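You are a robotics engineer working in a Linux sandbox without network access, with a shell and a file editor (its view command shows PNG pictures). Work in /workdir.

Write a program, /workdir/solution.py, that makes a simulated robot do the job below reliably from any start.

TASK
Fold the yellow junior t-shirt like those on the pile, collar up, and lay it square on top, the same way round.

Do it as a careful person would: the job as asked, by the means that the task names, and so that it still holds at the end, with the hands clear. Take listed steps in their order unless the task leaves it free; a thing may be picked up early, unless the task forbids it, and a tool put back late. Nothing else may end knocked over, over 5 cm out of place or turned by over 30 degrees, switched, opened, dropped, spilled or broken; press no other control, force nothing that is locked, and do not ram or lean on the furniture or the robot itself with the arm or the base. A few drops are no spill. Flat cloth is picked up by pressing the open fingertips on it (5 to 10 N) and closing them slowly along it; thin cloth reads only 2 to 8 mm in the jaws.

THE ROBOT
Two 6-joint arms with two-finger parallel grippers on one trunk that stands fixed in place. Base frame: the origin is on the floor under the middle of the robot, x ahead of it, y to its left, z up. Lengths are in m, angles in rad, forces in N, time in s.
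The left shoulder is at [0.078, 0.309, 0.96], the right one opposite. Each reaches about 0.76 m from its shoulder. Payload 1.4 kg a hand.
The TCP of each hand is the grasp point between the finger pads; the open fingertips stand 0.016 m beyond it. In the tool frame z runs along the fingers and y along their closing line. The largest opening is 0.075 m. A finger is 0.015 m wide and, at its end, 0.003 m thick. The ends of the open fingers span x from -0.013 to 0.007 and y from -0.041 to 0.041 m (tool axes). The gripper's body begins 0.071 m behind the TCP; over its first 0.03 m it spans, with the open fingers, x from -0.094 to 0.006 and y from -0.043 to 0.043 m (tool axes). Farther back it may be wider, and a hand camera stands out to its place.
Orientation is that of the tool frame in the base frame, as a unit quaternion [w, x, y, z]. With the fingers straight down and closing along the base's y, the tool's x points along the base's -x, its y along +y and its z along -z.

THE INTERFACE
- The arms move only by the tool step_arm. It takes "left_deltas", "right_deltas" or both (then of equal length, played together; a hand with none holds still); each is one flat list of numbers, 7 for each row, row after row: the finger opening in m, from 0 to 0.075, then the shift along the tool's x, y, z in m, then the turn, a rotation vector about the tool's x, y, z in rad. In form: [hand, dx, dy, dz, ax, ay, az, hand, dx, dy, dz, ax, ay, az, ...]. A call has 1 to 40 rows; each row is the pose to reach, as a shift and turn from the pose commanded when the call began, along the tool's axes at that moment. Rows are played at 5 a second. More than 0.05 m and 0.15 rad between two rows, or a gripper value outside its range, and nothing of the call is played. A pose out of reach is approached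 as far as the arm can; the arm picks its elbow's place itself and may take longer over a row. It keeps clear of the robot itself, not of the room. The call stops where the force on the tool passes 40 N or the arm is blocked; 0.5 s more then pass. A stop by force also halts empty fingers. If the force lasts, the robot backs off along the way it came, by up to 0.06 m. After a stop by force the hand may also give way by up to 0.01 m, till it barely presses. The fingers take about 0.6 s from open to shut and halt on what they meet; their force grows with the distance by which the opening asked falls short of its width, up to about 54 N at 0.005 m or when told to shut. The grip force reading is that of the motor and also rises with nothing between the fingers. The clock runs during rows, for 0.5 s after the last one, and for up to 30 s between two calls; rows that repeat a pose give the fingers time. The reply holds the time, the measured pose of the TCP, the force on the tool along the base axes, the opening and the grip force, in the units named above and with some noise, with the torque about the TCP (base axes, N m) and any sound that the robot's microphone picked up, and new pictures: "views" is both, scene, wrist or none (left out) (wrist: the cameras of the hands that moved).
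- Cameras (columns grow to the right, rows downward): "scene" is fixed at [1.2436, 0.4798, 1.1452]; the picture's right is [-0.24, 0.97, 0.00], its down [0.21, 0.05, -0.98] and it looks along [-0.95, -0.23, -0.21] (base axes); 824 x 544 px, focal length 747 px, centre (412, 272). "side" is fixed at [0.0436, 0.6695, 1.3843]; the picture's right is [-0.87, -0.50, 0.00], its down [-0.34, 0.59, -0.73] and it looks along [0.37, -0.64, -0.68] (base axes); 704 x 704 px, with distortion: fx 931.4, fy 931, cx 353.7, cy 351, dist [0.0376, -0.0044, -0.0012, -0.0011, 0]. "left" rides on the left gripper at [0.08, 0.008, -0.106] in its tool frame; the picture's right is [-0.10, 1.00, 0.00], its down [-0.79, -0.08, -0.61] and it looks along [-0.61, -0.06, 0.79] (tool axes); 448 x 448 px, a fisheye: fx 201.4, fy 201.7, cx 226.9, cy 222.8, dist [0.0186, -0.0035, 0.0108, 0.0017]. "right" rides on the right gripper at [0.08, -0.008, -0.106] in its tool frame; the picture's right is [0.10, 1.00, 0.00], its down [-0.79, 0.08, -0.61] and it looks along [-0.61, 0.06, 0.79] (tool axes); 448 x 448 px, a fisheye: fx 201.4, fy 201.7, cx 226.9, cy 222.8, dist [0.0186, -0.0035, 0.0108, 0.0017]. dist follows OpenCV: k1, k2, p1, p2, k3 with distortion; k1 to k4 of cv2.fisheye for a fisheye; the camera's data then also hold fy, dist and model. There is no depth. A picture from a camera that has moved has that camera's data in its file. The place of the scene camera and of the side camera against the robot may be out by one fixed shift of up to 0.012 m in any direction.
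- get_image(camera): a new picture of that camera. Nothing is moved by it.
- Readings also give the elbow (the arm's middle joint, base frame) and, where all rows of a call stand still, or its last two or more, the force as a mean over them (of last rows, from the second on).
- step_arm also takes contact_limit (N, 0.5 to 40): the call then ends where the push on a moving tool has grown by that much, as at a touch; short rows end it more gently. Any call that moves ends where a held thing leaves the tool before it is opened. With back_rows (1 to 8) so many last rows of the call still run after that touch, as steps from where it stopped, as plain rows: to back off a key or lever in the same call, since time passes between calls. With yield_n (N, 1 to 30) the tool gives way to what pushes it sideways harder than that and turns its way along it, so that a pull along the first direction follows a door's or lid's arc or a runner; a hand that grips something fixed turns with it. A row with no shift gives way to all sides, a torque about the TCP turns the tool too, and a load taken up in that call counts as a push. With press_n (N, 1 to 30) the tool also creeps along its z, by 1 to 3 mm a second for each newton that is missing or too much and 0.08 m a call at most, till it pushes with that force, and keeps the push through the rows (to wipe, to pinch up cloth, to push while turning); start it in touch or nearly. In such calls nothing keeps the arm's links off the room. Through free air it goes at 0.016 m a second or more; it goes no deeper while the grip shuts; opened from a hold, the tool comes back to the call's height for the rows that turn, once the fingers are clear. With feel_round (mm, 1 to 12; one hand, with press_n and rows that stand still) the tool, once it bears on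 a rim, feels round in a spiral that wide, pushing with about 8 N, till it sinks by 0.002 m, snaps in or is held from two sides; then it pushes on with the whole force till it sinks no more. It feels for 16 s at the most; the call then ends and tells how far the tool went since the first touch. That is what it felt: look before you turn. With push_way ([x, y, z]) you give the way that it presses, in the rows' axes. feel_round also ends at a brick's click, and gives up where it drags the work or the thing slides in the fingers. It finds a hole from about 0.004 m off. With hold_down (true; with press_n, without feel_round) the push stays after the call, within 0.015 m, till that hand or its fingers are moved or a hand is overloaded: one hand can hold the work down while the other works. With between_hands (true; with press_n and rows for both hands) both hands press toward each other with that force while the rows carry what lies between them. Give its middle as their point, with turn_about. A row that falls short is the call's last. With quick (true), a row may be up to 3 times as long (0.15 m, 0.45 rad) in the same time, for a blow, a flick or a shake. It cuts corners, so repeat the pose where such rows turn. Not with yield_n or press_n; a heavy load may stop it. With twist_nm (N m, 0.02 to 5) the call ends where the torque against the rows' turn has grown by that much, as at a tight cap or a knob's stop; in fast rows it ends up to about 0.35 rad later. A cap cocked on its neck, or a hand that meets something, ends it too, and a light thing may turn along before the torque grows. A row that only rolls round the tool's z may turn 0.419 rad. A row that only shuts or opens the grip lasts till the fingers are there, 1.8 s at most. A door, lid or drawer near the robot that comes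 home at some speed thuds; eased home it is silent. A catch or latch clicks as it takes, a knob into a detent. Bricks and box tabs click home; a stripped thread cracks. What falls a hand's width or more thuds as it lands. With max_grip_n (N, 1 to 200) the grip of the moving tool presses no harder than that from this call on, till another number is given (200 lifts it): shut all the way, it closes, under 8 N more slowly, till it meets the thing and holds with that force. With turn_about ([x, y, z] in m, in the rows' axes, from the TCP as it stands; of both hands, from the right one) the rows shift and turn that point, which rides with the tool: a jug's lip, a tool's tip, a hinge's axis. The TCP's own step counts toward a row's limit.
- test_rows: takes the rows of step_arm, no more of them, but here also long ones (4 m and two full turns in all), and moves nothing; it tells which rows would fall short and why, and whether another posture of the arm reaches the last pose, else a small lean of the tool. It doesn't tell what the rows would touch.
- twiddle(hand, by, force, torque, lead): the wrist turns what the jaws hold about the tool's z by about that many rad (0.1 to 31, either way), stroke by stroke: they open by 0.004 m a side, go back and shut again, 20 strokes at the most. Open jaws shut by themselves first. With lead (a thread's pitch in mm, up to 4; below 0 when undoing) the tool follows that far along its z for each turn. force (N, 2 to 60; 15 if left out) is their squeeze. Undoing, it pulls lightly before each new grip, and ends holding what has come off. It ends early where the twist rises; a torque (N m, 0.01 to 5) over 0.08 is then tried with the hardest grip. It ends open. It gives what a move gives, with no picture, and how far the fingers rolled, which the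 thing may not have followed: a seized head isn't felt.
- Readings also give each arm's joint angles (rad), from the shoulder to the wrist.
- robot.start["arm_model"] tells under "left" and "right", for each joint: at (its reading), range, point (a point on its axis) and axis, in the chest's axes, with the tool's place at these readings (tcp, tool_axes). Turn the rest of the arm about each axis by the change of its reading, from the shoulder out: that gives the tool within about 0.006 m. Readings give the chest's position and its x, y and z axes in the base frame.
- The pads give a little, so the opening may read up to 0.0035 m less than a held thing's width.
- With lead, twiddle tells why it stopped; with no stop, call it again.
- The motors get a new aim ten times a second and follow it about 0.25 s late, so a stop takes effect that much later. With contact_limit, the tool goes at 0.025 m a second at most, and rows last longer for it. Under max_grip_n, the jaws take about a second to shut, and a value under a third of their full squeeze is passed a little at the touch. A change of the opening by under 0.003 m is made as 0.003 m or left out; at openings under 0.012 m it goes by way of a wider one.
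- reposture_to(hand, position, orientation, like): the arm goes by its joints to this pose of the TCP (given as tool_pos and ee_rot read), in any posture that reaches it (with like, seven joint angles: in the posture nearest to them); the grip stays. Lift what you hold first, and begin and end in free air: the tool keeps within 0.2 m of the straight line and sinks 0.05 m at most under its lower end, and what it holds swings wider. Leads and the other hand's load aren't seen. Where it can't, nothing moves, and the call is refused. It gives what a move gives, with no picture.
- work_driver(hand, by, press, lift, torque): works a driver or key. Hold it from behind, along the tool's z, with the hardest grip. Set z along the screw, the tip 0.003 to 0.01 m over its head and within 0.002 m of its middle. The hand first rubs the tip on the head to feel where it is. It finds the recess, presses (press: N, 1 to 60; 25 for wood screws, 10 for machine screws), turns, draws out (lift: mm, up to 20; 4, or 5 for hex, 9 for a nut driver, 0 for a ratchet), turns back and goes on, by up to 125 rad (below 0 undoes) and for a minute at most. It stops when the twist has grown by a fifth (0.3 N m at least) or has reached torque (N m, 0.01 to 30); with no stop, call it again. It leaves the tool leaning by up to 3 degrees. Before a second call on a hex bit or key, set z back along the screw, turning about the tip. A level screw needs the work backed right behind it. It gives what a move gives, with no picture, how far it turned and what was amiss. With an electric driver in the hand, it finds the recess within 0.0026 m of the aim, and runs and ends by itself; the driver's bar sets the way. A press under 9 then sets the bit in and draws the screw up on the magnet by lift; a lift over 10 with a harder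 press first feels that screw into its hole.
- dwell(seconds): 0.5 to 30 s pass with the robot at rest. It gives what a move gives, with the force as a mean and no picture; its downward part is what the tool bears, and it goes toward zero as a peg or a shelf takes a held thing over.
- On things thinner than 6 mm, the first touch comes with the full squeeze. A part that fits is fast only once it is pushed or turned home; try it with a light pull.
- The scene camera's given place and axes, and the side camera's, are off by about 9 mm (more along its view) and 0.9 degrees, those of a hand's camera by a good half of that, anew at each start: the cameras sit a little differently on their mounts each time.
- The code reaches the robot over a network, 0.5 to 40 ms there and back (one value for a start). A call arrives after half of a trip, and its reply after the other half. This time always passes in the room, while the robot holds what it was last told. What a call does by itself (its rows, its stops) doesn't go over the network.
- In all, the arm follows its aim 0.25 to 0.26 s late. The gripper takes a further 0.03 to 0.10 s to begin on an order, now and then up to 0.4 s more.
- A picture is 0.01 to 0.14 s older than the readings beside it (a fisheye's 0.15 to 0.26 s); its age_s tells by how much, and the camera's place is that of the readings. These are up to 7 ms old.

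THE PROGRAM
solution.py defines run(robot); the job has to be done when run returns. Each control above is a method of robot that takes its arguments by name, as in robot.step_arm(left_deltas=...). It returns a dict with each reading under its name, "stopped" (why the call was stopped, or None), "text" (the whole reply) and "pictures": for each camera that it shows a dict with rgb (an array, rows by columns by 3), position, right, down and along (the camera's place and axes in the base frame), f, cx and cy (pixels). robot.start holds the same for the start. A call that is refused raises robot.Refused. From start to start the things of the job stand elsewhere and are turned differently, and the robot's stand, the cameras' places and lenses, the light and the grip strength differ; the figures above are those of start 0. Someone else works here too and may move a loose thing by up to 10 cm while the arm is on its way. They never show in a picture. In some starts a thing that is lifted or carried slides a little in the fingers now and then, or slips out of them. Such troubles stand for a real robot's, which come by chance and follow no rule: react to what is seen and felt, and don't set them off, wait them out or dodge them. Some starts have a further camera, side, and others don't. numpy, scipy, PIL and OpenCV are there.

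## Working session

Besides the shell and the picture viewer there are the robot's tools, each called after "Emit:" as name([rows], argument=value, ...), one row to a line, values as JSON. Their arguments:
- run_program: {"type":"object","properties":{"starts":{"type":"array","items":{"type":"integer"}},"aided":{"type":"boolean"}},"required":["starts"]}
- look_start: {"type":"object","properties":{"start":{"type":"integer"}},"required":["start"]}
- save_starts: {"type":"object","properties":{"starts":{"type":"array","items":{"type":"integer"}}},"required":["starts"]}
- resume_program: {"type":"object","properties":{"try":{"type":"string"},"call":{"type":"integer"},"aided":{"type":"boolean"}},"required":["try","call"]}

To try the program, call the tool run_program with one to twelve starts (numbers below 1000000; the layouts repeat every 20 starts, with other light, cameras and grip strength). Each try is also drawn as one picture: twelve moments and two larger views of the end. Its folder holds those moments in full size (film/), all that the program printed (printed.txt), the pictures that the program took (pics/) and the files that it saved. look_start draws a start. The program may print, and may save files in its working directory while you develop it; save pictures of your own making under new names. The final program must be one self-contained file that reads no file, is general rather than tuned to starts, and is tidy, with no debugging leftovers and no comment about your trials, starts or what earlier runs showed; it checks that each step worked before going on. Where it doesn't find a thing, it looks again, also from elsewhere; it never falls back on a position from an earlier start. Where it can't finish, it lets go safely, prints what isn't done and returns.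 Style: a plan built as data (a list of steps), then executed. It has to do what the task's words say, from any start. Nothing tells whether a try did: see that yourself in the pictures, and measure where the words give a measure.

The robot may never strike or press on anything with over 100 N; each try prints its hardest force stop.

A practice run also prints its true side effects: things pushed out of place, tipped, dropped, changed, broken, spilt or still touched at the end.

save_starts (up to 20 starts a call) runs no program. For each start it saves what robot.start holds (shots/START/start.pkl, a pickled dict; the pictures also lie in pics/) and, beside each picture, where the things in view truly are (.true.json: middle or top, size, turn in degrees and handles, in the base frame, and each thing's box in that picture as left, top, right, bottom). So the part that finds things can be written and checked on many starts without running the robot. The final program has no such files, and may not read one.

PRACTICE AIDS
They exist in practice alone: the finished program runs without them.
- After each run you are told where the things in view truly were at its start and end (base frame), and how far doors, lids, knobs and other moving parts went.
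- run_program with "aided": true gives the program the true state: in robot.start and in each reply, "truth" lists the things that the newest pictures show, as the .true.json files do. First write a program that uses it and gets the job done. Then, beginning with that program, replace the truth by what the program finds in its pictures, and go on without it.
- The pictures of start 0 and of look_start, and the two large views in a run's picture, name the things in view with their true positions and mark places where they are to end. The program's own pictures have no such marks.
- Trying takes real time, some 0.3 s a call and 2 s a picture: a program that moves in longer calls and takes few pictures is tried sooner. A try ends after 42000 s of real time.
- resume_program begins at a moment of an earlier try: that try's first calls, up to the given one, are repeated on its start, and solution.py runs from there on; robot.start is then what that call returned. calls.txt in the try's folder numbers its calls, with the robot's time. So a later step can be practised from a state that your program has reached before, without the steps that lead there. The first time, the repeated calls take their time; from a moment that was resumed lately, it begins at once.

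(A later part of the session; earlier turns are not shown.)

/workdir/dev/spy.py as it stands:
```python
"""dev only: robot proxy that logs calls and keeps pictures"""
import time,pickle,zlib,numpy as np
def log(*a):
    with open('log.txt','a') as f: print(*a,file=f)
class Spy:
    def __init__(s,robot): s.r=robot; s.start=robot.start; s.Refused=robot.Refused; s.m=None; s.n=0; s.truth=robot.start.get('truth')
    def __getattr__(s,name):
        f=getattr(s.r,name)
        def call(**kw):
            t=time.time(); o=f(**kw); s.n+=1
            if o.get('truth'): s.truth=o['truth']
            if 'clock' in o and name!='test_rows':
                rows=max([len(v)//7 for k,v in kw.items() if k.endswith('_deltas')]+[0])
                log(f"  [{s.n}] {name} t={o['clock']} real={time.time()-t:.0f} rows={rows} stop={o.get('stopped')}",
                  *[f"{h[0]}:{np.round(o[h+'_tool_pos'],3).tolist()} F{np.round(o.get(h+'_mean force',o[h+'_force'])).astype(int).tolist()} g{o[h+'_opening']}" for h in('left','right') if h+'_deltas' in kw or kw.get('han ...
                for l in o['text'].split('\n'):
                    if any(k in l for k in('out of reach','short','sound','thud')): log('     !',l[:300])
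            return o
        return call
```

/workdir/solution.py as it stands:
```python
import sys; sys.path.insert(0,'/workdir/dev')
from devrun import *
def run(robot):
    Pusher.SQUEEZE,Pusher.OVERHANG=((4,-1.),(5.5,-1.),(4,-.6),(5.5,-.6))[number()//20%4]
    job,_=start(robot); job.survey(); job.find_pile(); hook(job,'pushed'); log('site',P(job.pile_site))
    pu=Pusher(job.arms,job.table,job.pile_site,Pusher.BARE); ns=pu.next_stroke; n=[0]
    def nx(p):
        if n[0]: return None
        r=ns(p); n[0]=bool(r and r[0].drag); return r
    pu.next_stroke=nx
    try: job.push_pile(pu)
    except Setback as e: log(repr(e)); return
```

```bash
cd /workdir; diff dev/src_085/e_push.py src/e_push.py | head -150
```

```text
44,45c44,45
<     BARE = PILE_TOP + 0.003, 2.0, 0.03, [0.06, 0.12, 0.18], [0.3, 0.25, 0.21, 0, 0, 0, 0], [0.74, 0.73, 0.69, 0.635, 0.52, 0.45, 0.41]
<     LADEN = PILE_TOP + 0.04, 2.4, 0.022, [], [0.38, 0.3, 0.24, 0, 0, 0, 0], [0.74, 0.72, 0.67, 0.555, 0.45, 0.39, 0.35]
---
>     BARE = PILE_TOP + 0.003, 1.5, 0.03, [0.07, 0.11, 0.15], [0.33, 0.25, 0.21, 0, 0, 0, 0], [0.715, 0.72, 0.685, 0.645, 0.56, 0.48, 0.41]
>     LADEN = PILE_TOP + 0.04, 1.9, 0.022, [], [0.38, 0.3, 0.24, 0, 0, 0, 0], [0.715, 0.715, 0.67, 0.6, 0.5, 0.43, 0.38]
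47,50c47,48
<     HOPELESS = 8.0
<     # For the pile held between both hands: the force, the fingers' tilt, and how near and how far they reach.
<     SQUEEZE, FLAT = 5.0, rad(8)
<     CLASP = [0.25] * 7, [0.56, 0.62, 0.67, 0.71, 0.685, 0.58, 0.49]
---
>     HOPELESS, OVERHANG = 8.0, -1.0
>     SQUEEZE, FARTHER = 4.5, 0.06  # for the pile held between both hands: their force, and their gain in reach
54c52
<         *((x, 0.006, z) for z in (0.025, 0.045, 0.065, 0.087) for x in (0.01, -0.01 - 0.93 * z)),
---
>         *((x, y, z) for y, z in ((0.01, 0.02), (0.019, 0.04), (0.031, 0.055), (0.032, 0.08)) for x in (0.01, -0.005 - z)),
109c107
<             costs += np.where(stroke.drag, 1 + self.effort(place, opposite(stroke))[::-1], 0)
---
>             costs += np.where(stroke.drag, 1.7 + self.effort(place, opposite(stroke))[::-1], 0)
119,120c117,118
<             near, far = (np.where(stroke.drag, np.interp(angles, self.ANGLES, clasping), np.interp(angles, self.ANGLES, pushing))
<                          for clasping, pushing in zip(self.CLASP, self.reach))
---
>             near, far = (np.interp(angles, self.ANGLES, limits) for limits in self.reach)
>             far += self.FARTHER * (stroke.drag != 0)
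150,155c148,152
<     def postures(self, hand, tip, way):
<         """Postures, with their costs, in which the closed fingertips alone touch the pile, and only its lowest shirt."""
<         arm = self.arms[hand]
<         heading = bearing(tip - arm.base)
<         yaw, tilt, lean = combinations(rad(np.arange(-110, 111, 10)), rad([13, 20, 28, 36, 44]), rad(np.arange(-10, 51, 10)))
<         frames = spin(-tilt[:, None] * unit(way + np.pi / 2)) @ downward(heading + yaw, lean, heading)
---
>     def postures(self, hand, tip, way, stroke):
>         """Postures, with their costs, in which the closed fingers meet the pile steeply, and at its lowest shirt first."""
>         arm, slope = self.arms[hand], self.OVERHANG if stroke.drag else 0.05  # fingers that squeeze must not ride up
>         yaw, tilt, lean = combinations(rad(np.arange(-110, 111, 10)), rad([8, 14, 21, 28, 35, 43]), rad(np.arange(-50, 51, 10)))
>         frames = spin(-tilt[:, None] * unit(way + np.pi / 2)) @ downward(bearing(tip - arm.base) + yaw, lean, way + np.pi / 2)
162,180c159,165
<         behind = np.minimum(*((leading[:, None] - body) @ unit(way + error) for error in (-0.2, 0.2)))
<         clearance = np.minimum(np.maximum(TABLE + heights - self.top - 0.01, behind - 0.2 * heights),
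<                                heights - 0.008 + 0.1 * self.HAND[:, 2]).min(1)
<         fault = 40 * np.maximum(0, 0.08 - freedom) + 300 * np.maximum(0, np.maximum(-clearance, leading[:, 2] - lowest - 0.009))
<         steepness = 0.6 * np.maximum(0, 0.45 - (behind / heights)[:, self.HAND[:, 2] == -0.025].min(1))
<         return q, fault + 0.2 * (1 + frames[:, 2, 2]) + 30 * np.maximum(0, 0.003 - clearance) + steepness
< 
<     def flat_postures(self, hand, tip, way, side):
<         """Postures, with their costs, in which the closed fingers lie nearly flat against the pile, the hand leaning to a side."""
<         arm = self.arms[hand]
<         roll, lean = combinations(np.linspace(1, 0, 7), rad(np.arange(0, 51, 4)))
<         along = -np.sign(side) * np.pi / 2
<         frames = spin(-self.FLAT * unit(way + np.pi / 2)) @ downward(way + roll * along, lean, way + along)
<         ends, body = (points @ frames.transpose(0, 2, 1) for points in (self.FINGERTIPS, self.HAND))
<         lowest = ends[..., 2].min(1)
<         tips = tip - np.outer((ends @ unit(way)).max(1), unit(way)) - np.outer(lowest, UP)
<         q, spare = arm.solve(tips, frames)
<         clearance = (body[..., 2] - lowest[:, None] - 0.008 + 0.1 * self.HAND[:, 2]).min(1)
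<         return q, 40 * np.maximum(0, 0.08 - arm.freedom(q, spare, tips, frames)) + 300 * np.maximum(0, -clearance) + 0.5 * lean ** 2
---
>         behind = np.minimum(*((leading[:, None] - body) @ unit(way + error) for error in (-0.1, 0.1)))
>         beside = abs(stroke.side + (body - leading[:, None]) @ unit(way + np.pi / 2)) - HALF[1 - stroke.face % 2] - 0.02
>         clearance = np.minimum(np.max([TABLE + heights - self.top - 0.01, behind - slope * heights, beside], 0),
>                                heights - 0.006 + 0.1 * self.HAND[:, 2]).min(1)
>         wedge = (behind / heights)[:, self.HAND[:, 2] == -0.02].min(1)
>         fault = 40 * np.maximum(0, 0.08 - freedom) + 300 * np.maximum(0, -clearance)
>         return q, fault + 0.2 * (1 + frames[:, 2, 2]) + 0.6 * np.maximum(0, wedge - slope - 0.1) + 40 * (leading[:, 2] - lowest)
185c170
<         ahead, loaded = np.array([[-0.025, 0, 0.003, 0.003, 0.003, 0.003, -0.02], [0, 0.6 if stroke.drag else 0.3, 1, 1, 1, 1, 0]])
---
>         ahead, loaded = np.array([[-0.025, 0, 0.003, 0.003, 0.003, 0.003, -0.02], [0, 1 if stroke.drag else 0.3, 1, 1, 1, 1, 0]])
189c174
<             q, cost = self.flat_postures(hand, tip, way, stroke.side) if stroke.drag else self.postures(hand, tip, way)
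---
>             q, cost = self.postures(hand, tip, way, stroke)
```

```bash
cd /workdir; ls runs/085_start6; cat runs/085_start6/solution.py 2>/dev/null | head -20; cat dev/hauls.py; cat dev/devrun.py; grep -h "stroke\|true" runs/085_start{6,26,46,4,24,44}/log.txt | cut -c1-220 | head -60
```

```text
calls.txt
film.png
log.txt
printed.txt
solution.py
import sys; sys.path.insert(0,'/workdir/dev')
from devrun import *
V={0:(.003,0,5.5),1:(.003,0,4.),2:(.002,1,7.5)}
def push(self,paths):
    clear,down,sq=V[number()//20%3]; haul=len(paths)==2
    self.jaws.update(dict.fromkeys(paths, 0.002))
    self.hover({hand: select(poses, 0) for hand, (poses, _) in paths.items()}, park=True)
    raised = {}
    for hand, (poses, forces) in paths.items():
        tip, frame = select(poses, [0, 0])
        self.sweep({hand: (Pose(tip + np.outer([0.05, 0.013], UP), frame), np.zeros((2, 3)))}, 0.08)
        level = self.sink(hand) - tip[0, 2]; log('    level %.4f' % level)
        if haul: forces=forces-down*UP*np.array([0,1,1,1,1,1,0])[:,None]
        raised[hand] = Pose(poses.tip + ((clear if haul else .0055) + (level if -0.008 < level < 0.016 else 0)) * UP, poses.frame), forces
    if haul:
        for h,(p,f) in raised.items():
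            arm=self.arms[h]
        rows={}
        for hand,(poses,forces) in raised.items():
            arm,st=self.arms[hand],self.reached(hand)
import sys,re,glob
for r in sys.argv[1:]:
  for d in sorted(glob.glob(f'/workdir/runs/{int(r):03d}_start*')):
    L=open(d+'/log.txt').read().splitlines(); n=0
    for i,l in enumerate(L):
        if re.match(r' +stroke \w+\+',l) and n<2:
            n+=1; P=lambda x:re.sub(r'0\.','',' '.join(re.findall(r'\(.*?\)',x)[::3]))
            b=[x for x in L[:i] if x.startswith('  pile')][-1]; a=([x for x in L[i:] if x.startswith('  pile')] or [''])[0]
            print(d[14:],'est/true',P(b),'->',P(a))
            for x in [x for x in L[:i] if x.startswith('    how')][-2:]: h=eval(x[8:]); print('    ',re.sub(r"[ ']",'',str({k:h[k] for k in('al','z','tilt','lean','cam')})))
"""dev only: checkpoints and logging around the job"""
import sys,os,glob,pickle,copyreg,time,traceback; sys.path.insert(0,'/workdir/dev')
import main
from main import *
from spy import Spy,log
np.set_printoptions(precision=3,suppress=True,linewidth=200)
def P(p): return '(%.3f %.3f %.0f)'%(*p.middle[:2],np.degrees(wrap(p.heading)))
def truth(job):
    T=job.motion.robot.truth or []
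    sh=[t for t in T if t['name'].startswith('yellow')]; pl=sorted([t for t in T if t['name'].startswith('folded')],key=lambda t:-t['centre'][2])
    return (sh[0] if sh else None),(Place(at(pl[0]['centre'],0),rad(pl[0]['yaw']+90)) if pl else None)
class Pk(pickle.Pickler):
    def __init__(s,f,keep): super().__init__(f); s.keep=keep
    def reducer_override(s,o):
        if isinstance(o,Spy): return (type(None),())
        if isinstance(o,View) and not any(o is k for k in s.keep): return (copyreg._reconstructor,(View,object,None),{k:v for k,v in o.__dict__.items() if k not in('rgb','clear','yellow','red','green')})
        return NotImplemented
def key(r): return '%.1f_%.3f_%.3f'%(r['clock'],r['left_tool_pos'][0],r['right_tool_pos'][1])
def save(job,tag,extra=None,keep=8):
    r=job.motion.reply; job.motion.reply={k:v for k,v in r.items() if k!='pictures'}
    with open(f'ck_{tag}_{key(r)}.pkl','wb') as f: Pk(f,job.calibration.views[-keep:]).dump((job,extra,job.motion.robot.n,job.motion.robot.truth))
    job.motion.reply=r; log(f'== CK {tag} call {job.motion.robot.n} t={r["clock"]}')
def start(robot):
    spy=Spy(robot)
    if robot.start['clock']==0: return Job(spy),None
    s=os.getcwd().split('_start')[1]; c=[]
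    for f in glob.glob(f'/workdir/runs/*_start{s}/ck_*.pkl'):
        t,x,y=map(float,f[:-4].split('_')[-3:]); c.append((abs(t-robot.start['clock'])*.002+abs(x-robot.start['left_tool_pos'][0])+abs(y-robot.start['right_tool_pos'][1]),-os.path.getmtime(f),f))
    d,_,f=min(c); job,extra,spy.n,_=pickle.load(open(f,'rb')); log('resumed',f,d)
    job.motion.robot=spy; job.motion.reply=robot.start
    return job,extra
def load(run,tag):
    f=sorted(glob.glob(f'/workdir/runs/{run}/ck_{tag}_*.pkl'),key=os.path.getmtime)[-1]; job,extra,n,T=pickle.load(open(f,'rb'))
    class R: truth=T
    for a in job.arms.values():
        if len(a.errors)==18: a.errors=np.r_[a.errors,0,0,0]; a.nominal_base=a.__dict__.pop('base')
    job.motion.robot=R; return job,extra
def L(job): return [(*t['centre'][:2],(t['yaw']+270)%360-180) for t in sorted([t for t in job.motion.robot.truth if t['name'].startswith('folded')],key=lambda t:-t['centre'][2])]
def layers(job): return ' '.join('(%.3f %.3f %.0f)'%l for l in L(job))

def brief(job):
    sh,_=truth(job)
    return 'open %.2f hem %s sleeves %s neck %s'%(sh['lies_open'],*[np.array(sh['own_corners'])[k:k+2].tolist() for k in(0,2)],sh['neck'])+' corners %s top %s'%(sh['corners'],sh['top_z']) if sh else '-'
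def hook(job,tag):
    if tag=='hang': job.motion.robot.get_image(camera='scene')
    elif tag=='setback': job.motion.robot.get_image(camera='scene'); return
    elif tag=='pushed': log('  pile',P(job.pile),'true',layers(job)); return
    else: log('  truth',brief(job),'pile',P(job.pile),layers(job))
    job.count=getattr(job,'count',0)+1; save(job,tag+(str(job.count) if tag=='hang' else ''),keep=4)
Job.log=Motion.log=staticmethod(log); Job.hook=hook

def steps(job,*names):
    try:
        for n in names: log('>>',n); getattr(job,n)()
        log('>> done')
    except Exception as e:
        log('>> FAILED',repr(e),traceback.format_exc()[-600:])
    import resource; log('mem',resource.getrusage(0).ru_maxrss//1024,'cpu',round(time.process_time()))
def number(): return int(os.getcwd().split('_start')[1].split('_')[0])

def go(job,first=0):
    job.__dict__.setdefault('failures',0)
    try: execute(job,first); log('>> done')
    except Exception as e: log('>> CRASH',repr(e),traceback.format_exc()[-900:])
    log('  final',brief(job),layers(job))

def snap(m):
    for c in HANDS: m.robot.get_image(camera=c)
def closeups():
    take,lg=Job.take,Motion.let_go
    def take2(s,*a,**k): take(s,*a,**k); snap(s.motion)
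    def let_go(m,hands,*a): snap(m); lg(m,hands,*a); snap(m)
    Job.take=take2; Motion.let_go=let_go

def lay(job,path,film=False,speed=.11,width=.16,lean=20,**kw):
    """from the 'hang' checkpoint of the last fold"""
    m=job.motion; mid=(m.pose('left').tip+m.pose('right').tip)/2; u=unit(job.pile.heading)
    goal=Place(job.pile.middle+((mid-job.pile.middle)@u)*u,job.pile.heading)
    W=[waypoints(Laying(width,lean,PILE_TOP,[p[:3]],(0,0),0),crosswise(Place(goal.middle+(p[3] if len(p)>3 else 0)*u,goal.heading)))[0] for p in path]
    for part in ([[w] for w in W] if film else [W]):
        job.carry(part,speed=speed,exact=True,**kw)
        if film:
            m.robot.get_image(camera='scene')
            log('   at',*[np.round((m.arms[h].pose(m.reached(h)).tip-at(job.pile.middle,PILE_TOP))@turn(2,job.pile.heading-np.pi/2),3) for h in HANDS],*[np.round(np.degrees(np.arcsin(m.pose(h).frame[:,2]@unit(job.pile.heading-np.pi/2)))) for h in HANDS])
    m.let_go(HANDS,.025); job.middle,job.top_print=job.pile.middle,(np.zeros(3),0.); job.inspect()
def runno(): return int(os.path.basename(os.getcwd()).split('_')[0])
def report(m,paths):
    for h,(p,f) in paths.items():
        w=bearing(p.tip[1]-p.tip[0]); T=[t for t in m.trace if t[0]==h]; e=np.array([t[1]-t[2] for t in T])
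        W=bearing(np.array([f[max(1,min(k,5))] for k in range(7)])) if len(paths)==1 else np.full(7,w)
        ends=Pusher.FINGERTIPS@p.frame[3].T; lead=ends[(ends@unit(W[3])).argmax()]; z=p.frame[3][:,2]; I=lambda v:np.round(np.asarray(v)).astype(int).tolist()
        log('    how',dict(z=I(e[:6,2]*1e3),al=I((e*unit(W)).sum(1)[:6]*1e3),lead=I((lead[2]-ends[:,2].min())*1e3),tilt=I(np.degrees(np.arctan2(z@unit(W[3]),-z[2]))),lean=I(np.degrees(np.arctan2(z@unit(W[3]+np.pi/2),-z[2]))),cam=I(np.degrees(wrap(bearing(-p.frame[3][:,0]*-1)-W[3]))),end=I(T[5][1][:2]*1e3)))
Motion.report=report
  pile (0.693 0.016 32) true (0.692 0.012 31) (0.694 0.006 33) (0.701 0.006 30)
   stroke right+left Stroke(face=np.int64(1), side=np.float64(0.07200000000000001), distance=np.float64(0.0), drag=np.float64(0.18)) Place(middle=array([ 0.54 , -0.078,  0.   ]), heading=np.float64(0.5534895719150237))
  pile (0.587 -0.042 50) true (0.589 -0.046 50) (0.588 -0.047 29) (0.602 -0.045 26)
   stroke left Stroke(face=np.int64(3), side=np.float64(-0.064), distance=np.float64(0.039999999999999994), drag=np.float64(0.0)) Place(middle=array([ 0.619, -0.06 ,  0.   ]), heading=np.float64(1.2853932823411618))
  pile (0.637 -0.055 67) true (0.637 -0.060 68) (0.636 -0.056 46) (0.613 -0.048 27)
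   stroke left Stroke(face=np.int64(2), side=np.float64(-0.054), distance=np.float64(0.039999999999999994), drag=np.float64(0.0)) Place(middle=array([ 0.626, -0.093,  0.   ]), heading=np.float64(1.5238226224680513))
  pile (0.636 -0.086 73) true (0.636 -0.089 74) (0.631 -0.083 52) (0.614 -0.084 33)
   stroke left Stroke(face=np.int64(2), side=np.float64(-0.030000000000000002), distance=np.float64(0.073), drag=np.float64(0.0)) Place(middle=array([ 0.625, -0.158,  0.   ]), heading=np.float64(1.6393441794967378))
  pile (0.616 -0.177 91) true (0.617 -0.179 91) (0.618 -0.183 70) (0.587 -0.173 51)
   stroke left Stroke(face=np.int64(3), side=np.float64(0.056888888888888885), distance=np.float64(0.018), drag=np.float64(0.0)) Place(middle=array([ 0.636, -0.178,  0.   ]), heading=np.float64(1.4145401095415642))
  pile (0.640 -0.184 86) true (0.641 -0.186 86) (0.639 -0.188 66) (0.613 -0.181 47)
   stroke right Stroke(face=np.int64(0), side=np.float64(0.017999999999999995), distance=np.float64(0.028999999999999998), drag=np.float64(0.0)) Place(middle=array([ 0.644, -0.155,  0.   ]), heading=np.float64(1.41512917
  pile (0.638 -0.133 80) true (0.638 -0.137 80) (0.633 -0.134 60) (0.613 -0.133 41)
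   stroke right Stroke(face=np.int64(0), side=np.float64(-0.006000000000000003), distance=np.float64(0.073), drag=np.float64(0.0)) Place(middle=array([ 0.648, -0.061,  0.   ]), heading=np.float64(1.468649957983989))
  pile (0.629 -0.045 92) true (0.630 -0.049 93) (0.630 -0.054 72) (0.600 -0.060 49)
   stroke right Stroke(face=np.int64(0), side=np.float64(0.054), distance=np.float64(0.095), drag=np.float64(0.0)) Place(middle=array([0.67 , 0.038, 0.   ]), heading=np.float64(0.7699561534016006))
  pile (0.665 0.072 71) true (0.665 0.067 72) (0.660 0.072 51) (0.621 0.033 40)
   stroke left Stroke(face=np.int64(3), side=np.float64(0.064), distance=np.float64(0.062), drag=np.float64(0.0)) Place(middle=array([0.718, 0.032, 0.   ]), heading=np.float64(0.595250055936357))
  pile (0.722 0.028 42) true (0.720 0.024 41) (0.713 0.027 21) (0.631 0.024 35)
  pile (0.695 0.015 32) true (0.692 0.012 31) (0.694 0.006 33) (0.701 0.006 30)
   stroke right+left Stroke(face=np.int64(1), side=np.float64(0.07200000000000001), distance=np.float64(0.0), drag=np.float64(0.18)) Place(middle=array([ 0.543, -0.08 ,  0.   ]), heading=np.float64(0.5600583507043324))
  pile (0.570 -0.046 40) true (0.567 -0.047 40) (0.562 -0.063 33) (0.575 -0.062 31)
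   stroke left Stroke(face=np.int64(3), side=np.float64(-0.064), distance=np.float64(0.062), drag=np.float64(0.0)) Place(middle=array([ 0.617, -0.075,  0.   ]), heading=np.float64(1.3409750978758277))
  pile (0.622 -0.079 76) true (0.622 -0.080 76) (0.624 -0.096 68) (0.625 -0.083 63)
   stroke left Stroke(face=np.int64(2), side=np.float64(-0.018000000000000002), distance=np.float64(0.084), drag=np.float64(0.0)) Place(middle=array([ 0.61 , -0.162,  0.   ]), heading=np.float64(1.5747423709741841))
  pile (0.615 -0.170 96) true (0.615 -0.171 96) (0.620 -0.188 88) (0.621 -0.177 82)
   stroke right Stroke(face=np.int64(0), side=np.float64(0.02999999999999999), distance=np.float64(0.051000000000000004), drag=np.float64(0.0)) Place(middle=array([ 0.619, -0.119,  0.   ]), heading=np.float64(1.417964692
  pile (0.628 -0.096 88) true (0.628 -0.098 88) (0.632 -0.114 80) (0.633 -0.111 76)
   stroke right Stroke(face=np.int64(0), side=np.float64(0.023999999999999997), distance=np.float64(0.028999999999999998), drag=np.float64(0.0)) Place(middle=array([ 0.631, -0.067,  0.   ]), heading=np.float64(1.42162628
  pile (0.643 -0.043 85) true (0.641 -0.046 85) (0.646 -0.062 77) (0.647 -0.059 72)
   stroke right Stroke(face=np.int64(0), side=np.float64(0.054), distance=np.float64(0.095), drag=np.float64(0.0)) Place(middle=array([0.694, 0.034, 0.   ]), heading=np.float64(0.6379899319500455))
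  pile (0.708 0.058 44) true (0.706 0.051 44) (0.704 0.036 36) (0.689 0.023 40)
   stroke left Stroke(face=np.int64(3), side=np.float64(0.049777777777777775), distance=np.float64(0.028999999999999998), drag=np.float64(0.0)) Place(middle=array([0.727, 0.033, 0.   ]), heading=np.float64(0.536475002050
  pile (0.729 0.029 33) true (0.724 0.027 33) (0.714 0.017 25) (0.697 0.007 34)
  pile (0.693 0.014 32) true (0.692 0.012 31) (0.694 0.006 33) (0.701 0.006 30)
   stroke right+left Stroke(face=np.int64(1), side=np.float64(0.07200000000000001), distance=np.float64(0.0), drag=np.float64(0.18)) Place(middle=array([ 0.54, -0.08,  0.  ]), heading=np.float64(0.550514714140518))
  pile (0.563 -0.041 41) true (0.563 -0.042 41) (0.555 -0.059 33) (0.563 -0.060 31)
   stroke left Stroke(face=np.int64(3), side=np.float64(-0.064), distance=np.float64(0.062), drag=np.float64(0.0)) Place(middle=array([ 0.611, -0.07 ,  0.   ]), heading=np.float64(1.361289682255657))
  pile (0.615 -0.070 80) true (0.616 -0.072 81) (0.618 -0.091 72) (0.597 -0.074 54)
   stroke left Stroke(face=np.int64(2), side=np.float64(-0.012000000000000005), distance=np.float64(0.084), drag=np.float64(0.0)) Place(middle=array([ 0.606, -0.153,  0.   ]), heading=np.float64(1.5658903743133783))
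  pile (0.587 -0.148 93) true (0.590 -0.150 93) (0.594 -0.163 84) (0.577 -0.154 66)
   stroke right Stroke(face=np.int64(3), side=np.float64(0.02133333333333333), distance=np.float64(0.018), drag=np.float64(0.0)) Place(middle=array([ 0.606, -0.148,  0.   ]), heading=np.float64(1.5548249112173085))
  pile (0.614 -0.154 89) true (0.614 -0.154 90) (0.617 -0.167 81) (0.599 -0.155 63)
   stroke right Stroke(face=np.int64(0), side=np.float64(0.011999999999999993), distance=np.float64(0.095), drag=np.float64(0.0)) Place(middle=array([ 0.626, -0.06 ,  0.   ]), heading=np.float64(1.3682753668055212))
  pile (0.632 -0.036 102) true (0.631 -0.038 102) (0.635 -0.052 94) (0.621 -0.049 77)
   stroke left Stroke(face=np.int64(2), side=np.float64(0.02999999999999999), distance=np.float64(0.028999999999999998), drag=np.float64(0.0)) Place(middle=array([ 0.638, -0.064,  0.   ]), heading=np.float64(1.6406975689
  pile (0.635 -0.059 96) true (0.635 -0.062 96) (0.638 -0.075 87) (0.623 -0.069 72)
   stroke right Stroke(face=np.int64(0), side=np.float64(0.054), distance=np.float64(0.095), drag=np.float64(0.0)) Place(middle=array([0.67 , 0.026, 0.   ]), heading=np.float64(0.8290119788147028))
  pile (0.680 0.049 67) true (0.681 0.046 68) (0.677 0.041 59) (0.661 0.041 49)
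   stroke left Stroke(face=np.int64(3), side=np.float64(0.064), distance=np.float64(0.051000000000000004), drag=np.float64(0.0)) Place(middle=array([0.723, 0.015, 0.   ]), heading=np.float64(0.6410209122355345))
  pile (0.719 0.006 37) true (0.717 0.005 37) (0.712 -0.004 28) (0.686 0.010 29)
  pile (0.685 -0.086 50) true (0.689 -0.090 50) (0.686 -0.086 52) (0.696 -0.086 49)
   stroke right Stroke(face=np.int64(0), side=np.float64(-0.054), distance=np.float64(0.039999999999999994), drag=np.float64(0.0)) Place(middle=array([ 0.703, -0.05 ,  0.   ]), heading=np.float64(1.2222797544254256))
  pile (0.707 -0.026 70) true (0.710 -0.033 70) (0.712 -0.040 71) (0.709 -0.052 61)
   stroke right+left Stroke(face=np.int64(0), side=np.float64(0.062), distance=np.float64(0.0), drag=np.float64(0.12)) Place(middle=array([0.594, 0.014, 0.   ]), heading=np.float64(1.227685051721517))
  pile (0.630 0.007 56) true (0.633 0.002 56) (0.623 0.003 61) (0.619 -0.013 51)
   stroke right Stroke(face=np.int64(0), side=np.float64(-0.054), distance=np.float64(0.028999999999999998), drag=np.float64(0.0)) Place(middle=array([0.641, 0.033, 0.   ]), heading=np.float64(1.24089128085934))
  pile (0.636 0.052 75) true (0.640 0.046 76) (0.634 0.038 80) (0.630 0.009 63)
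   stroke left Stroke(face=np.int64(2), side=np.float64(-0.012000000000000005), distance=np.float64(0.095), drag=np.float64(0.0)) Place(middle=array([ 0.618, -0.042,  0.   ]), heading=np.float64(1.4974262410322277))
  pile (0.622 -0.041 83) true (0.628 -0.045 83) (0.621 -0.049 86) (0.624 -0.055 68)
```

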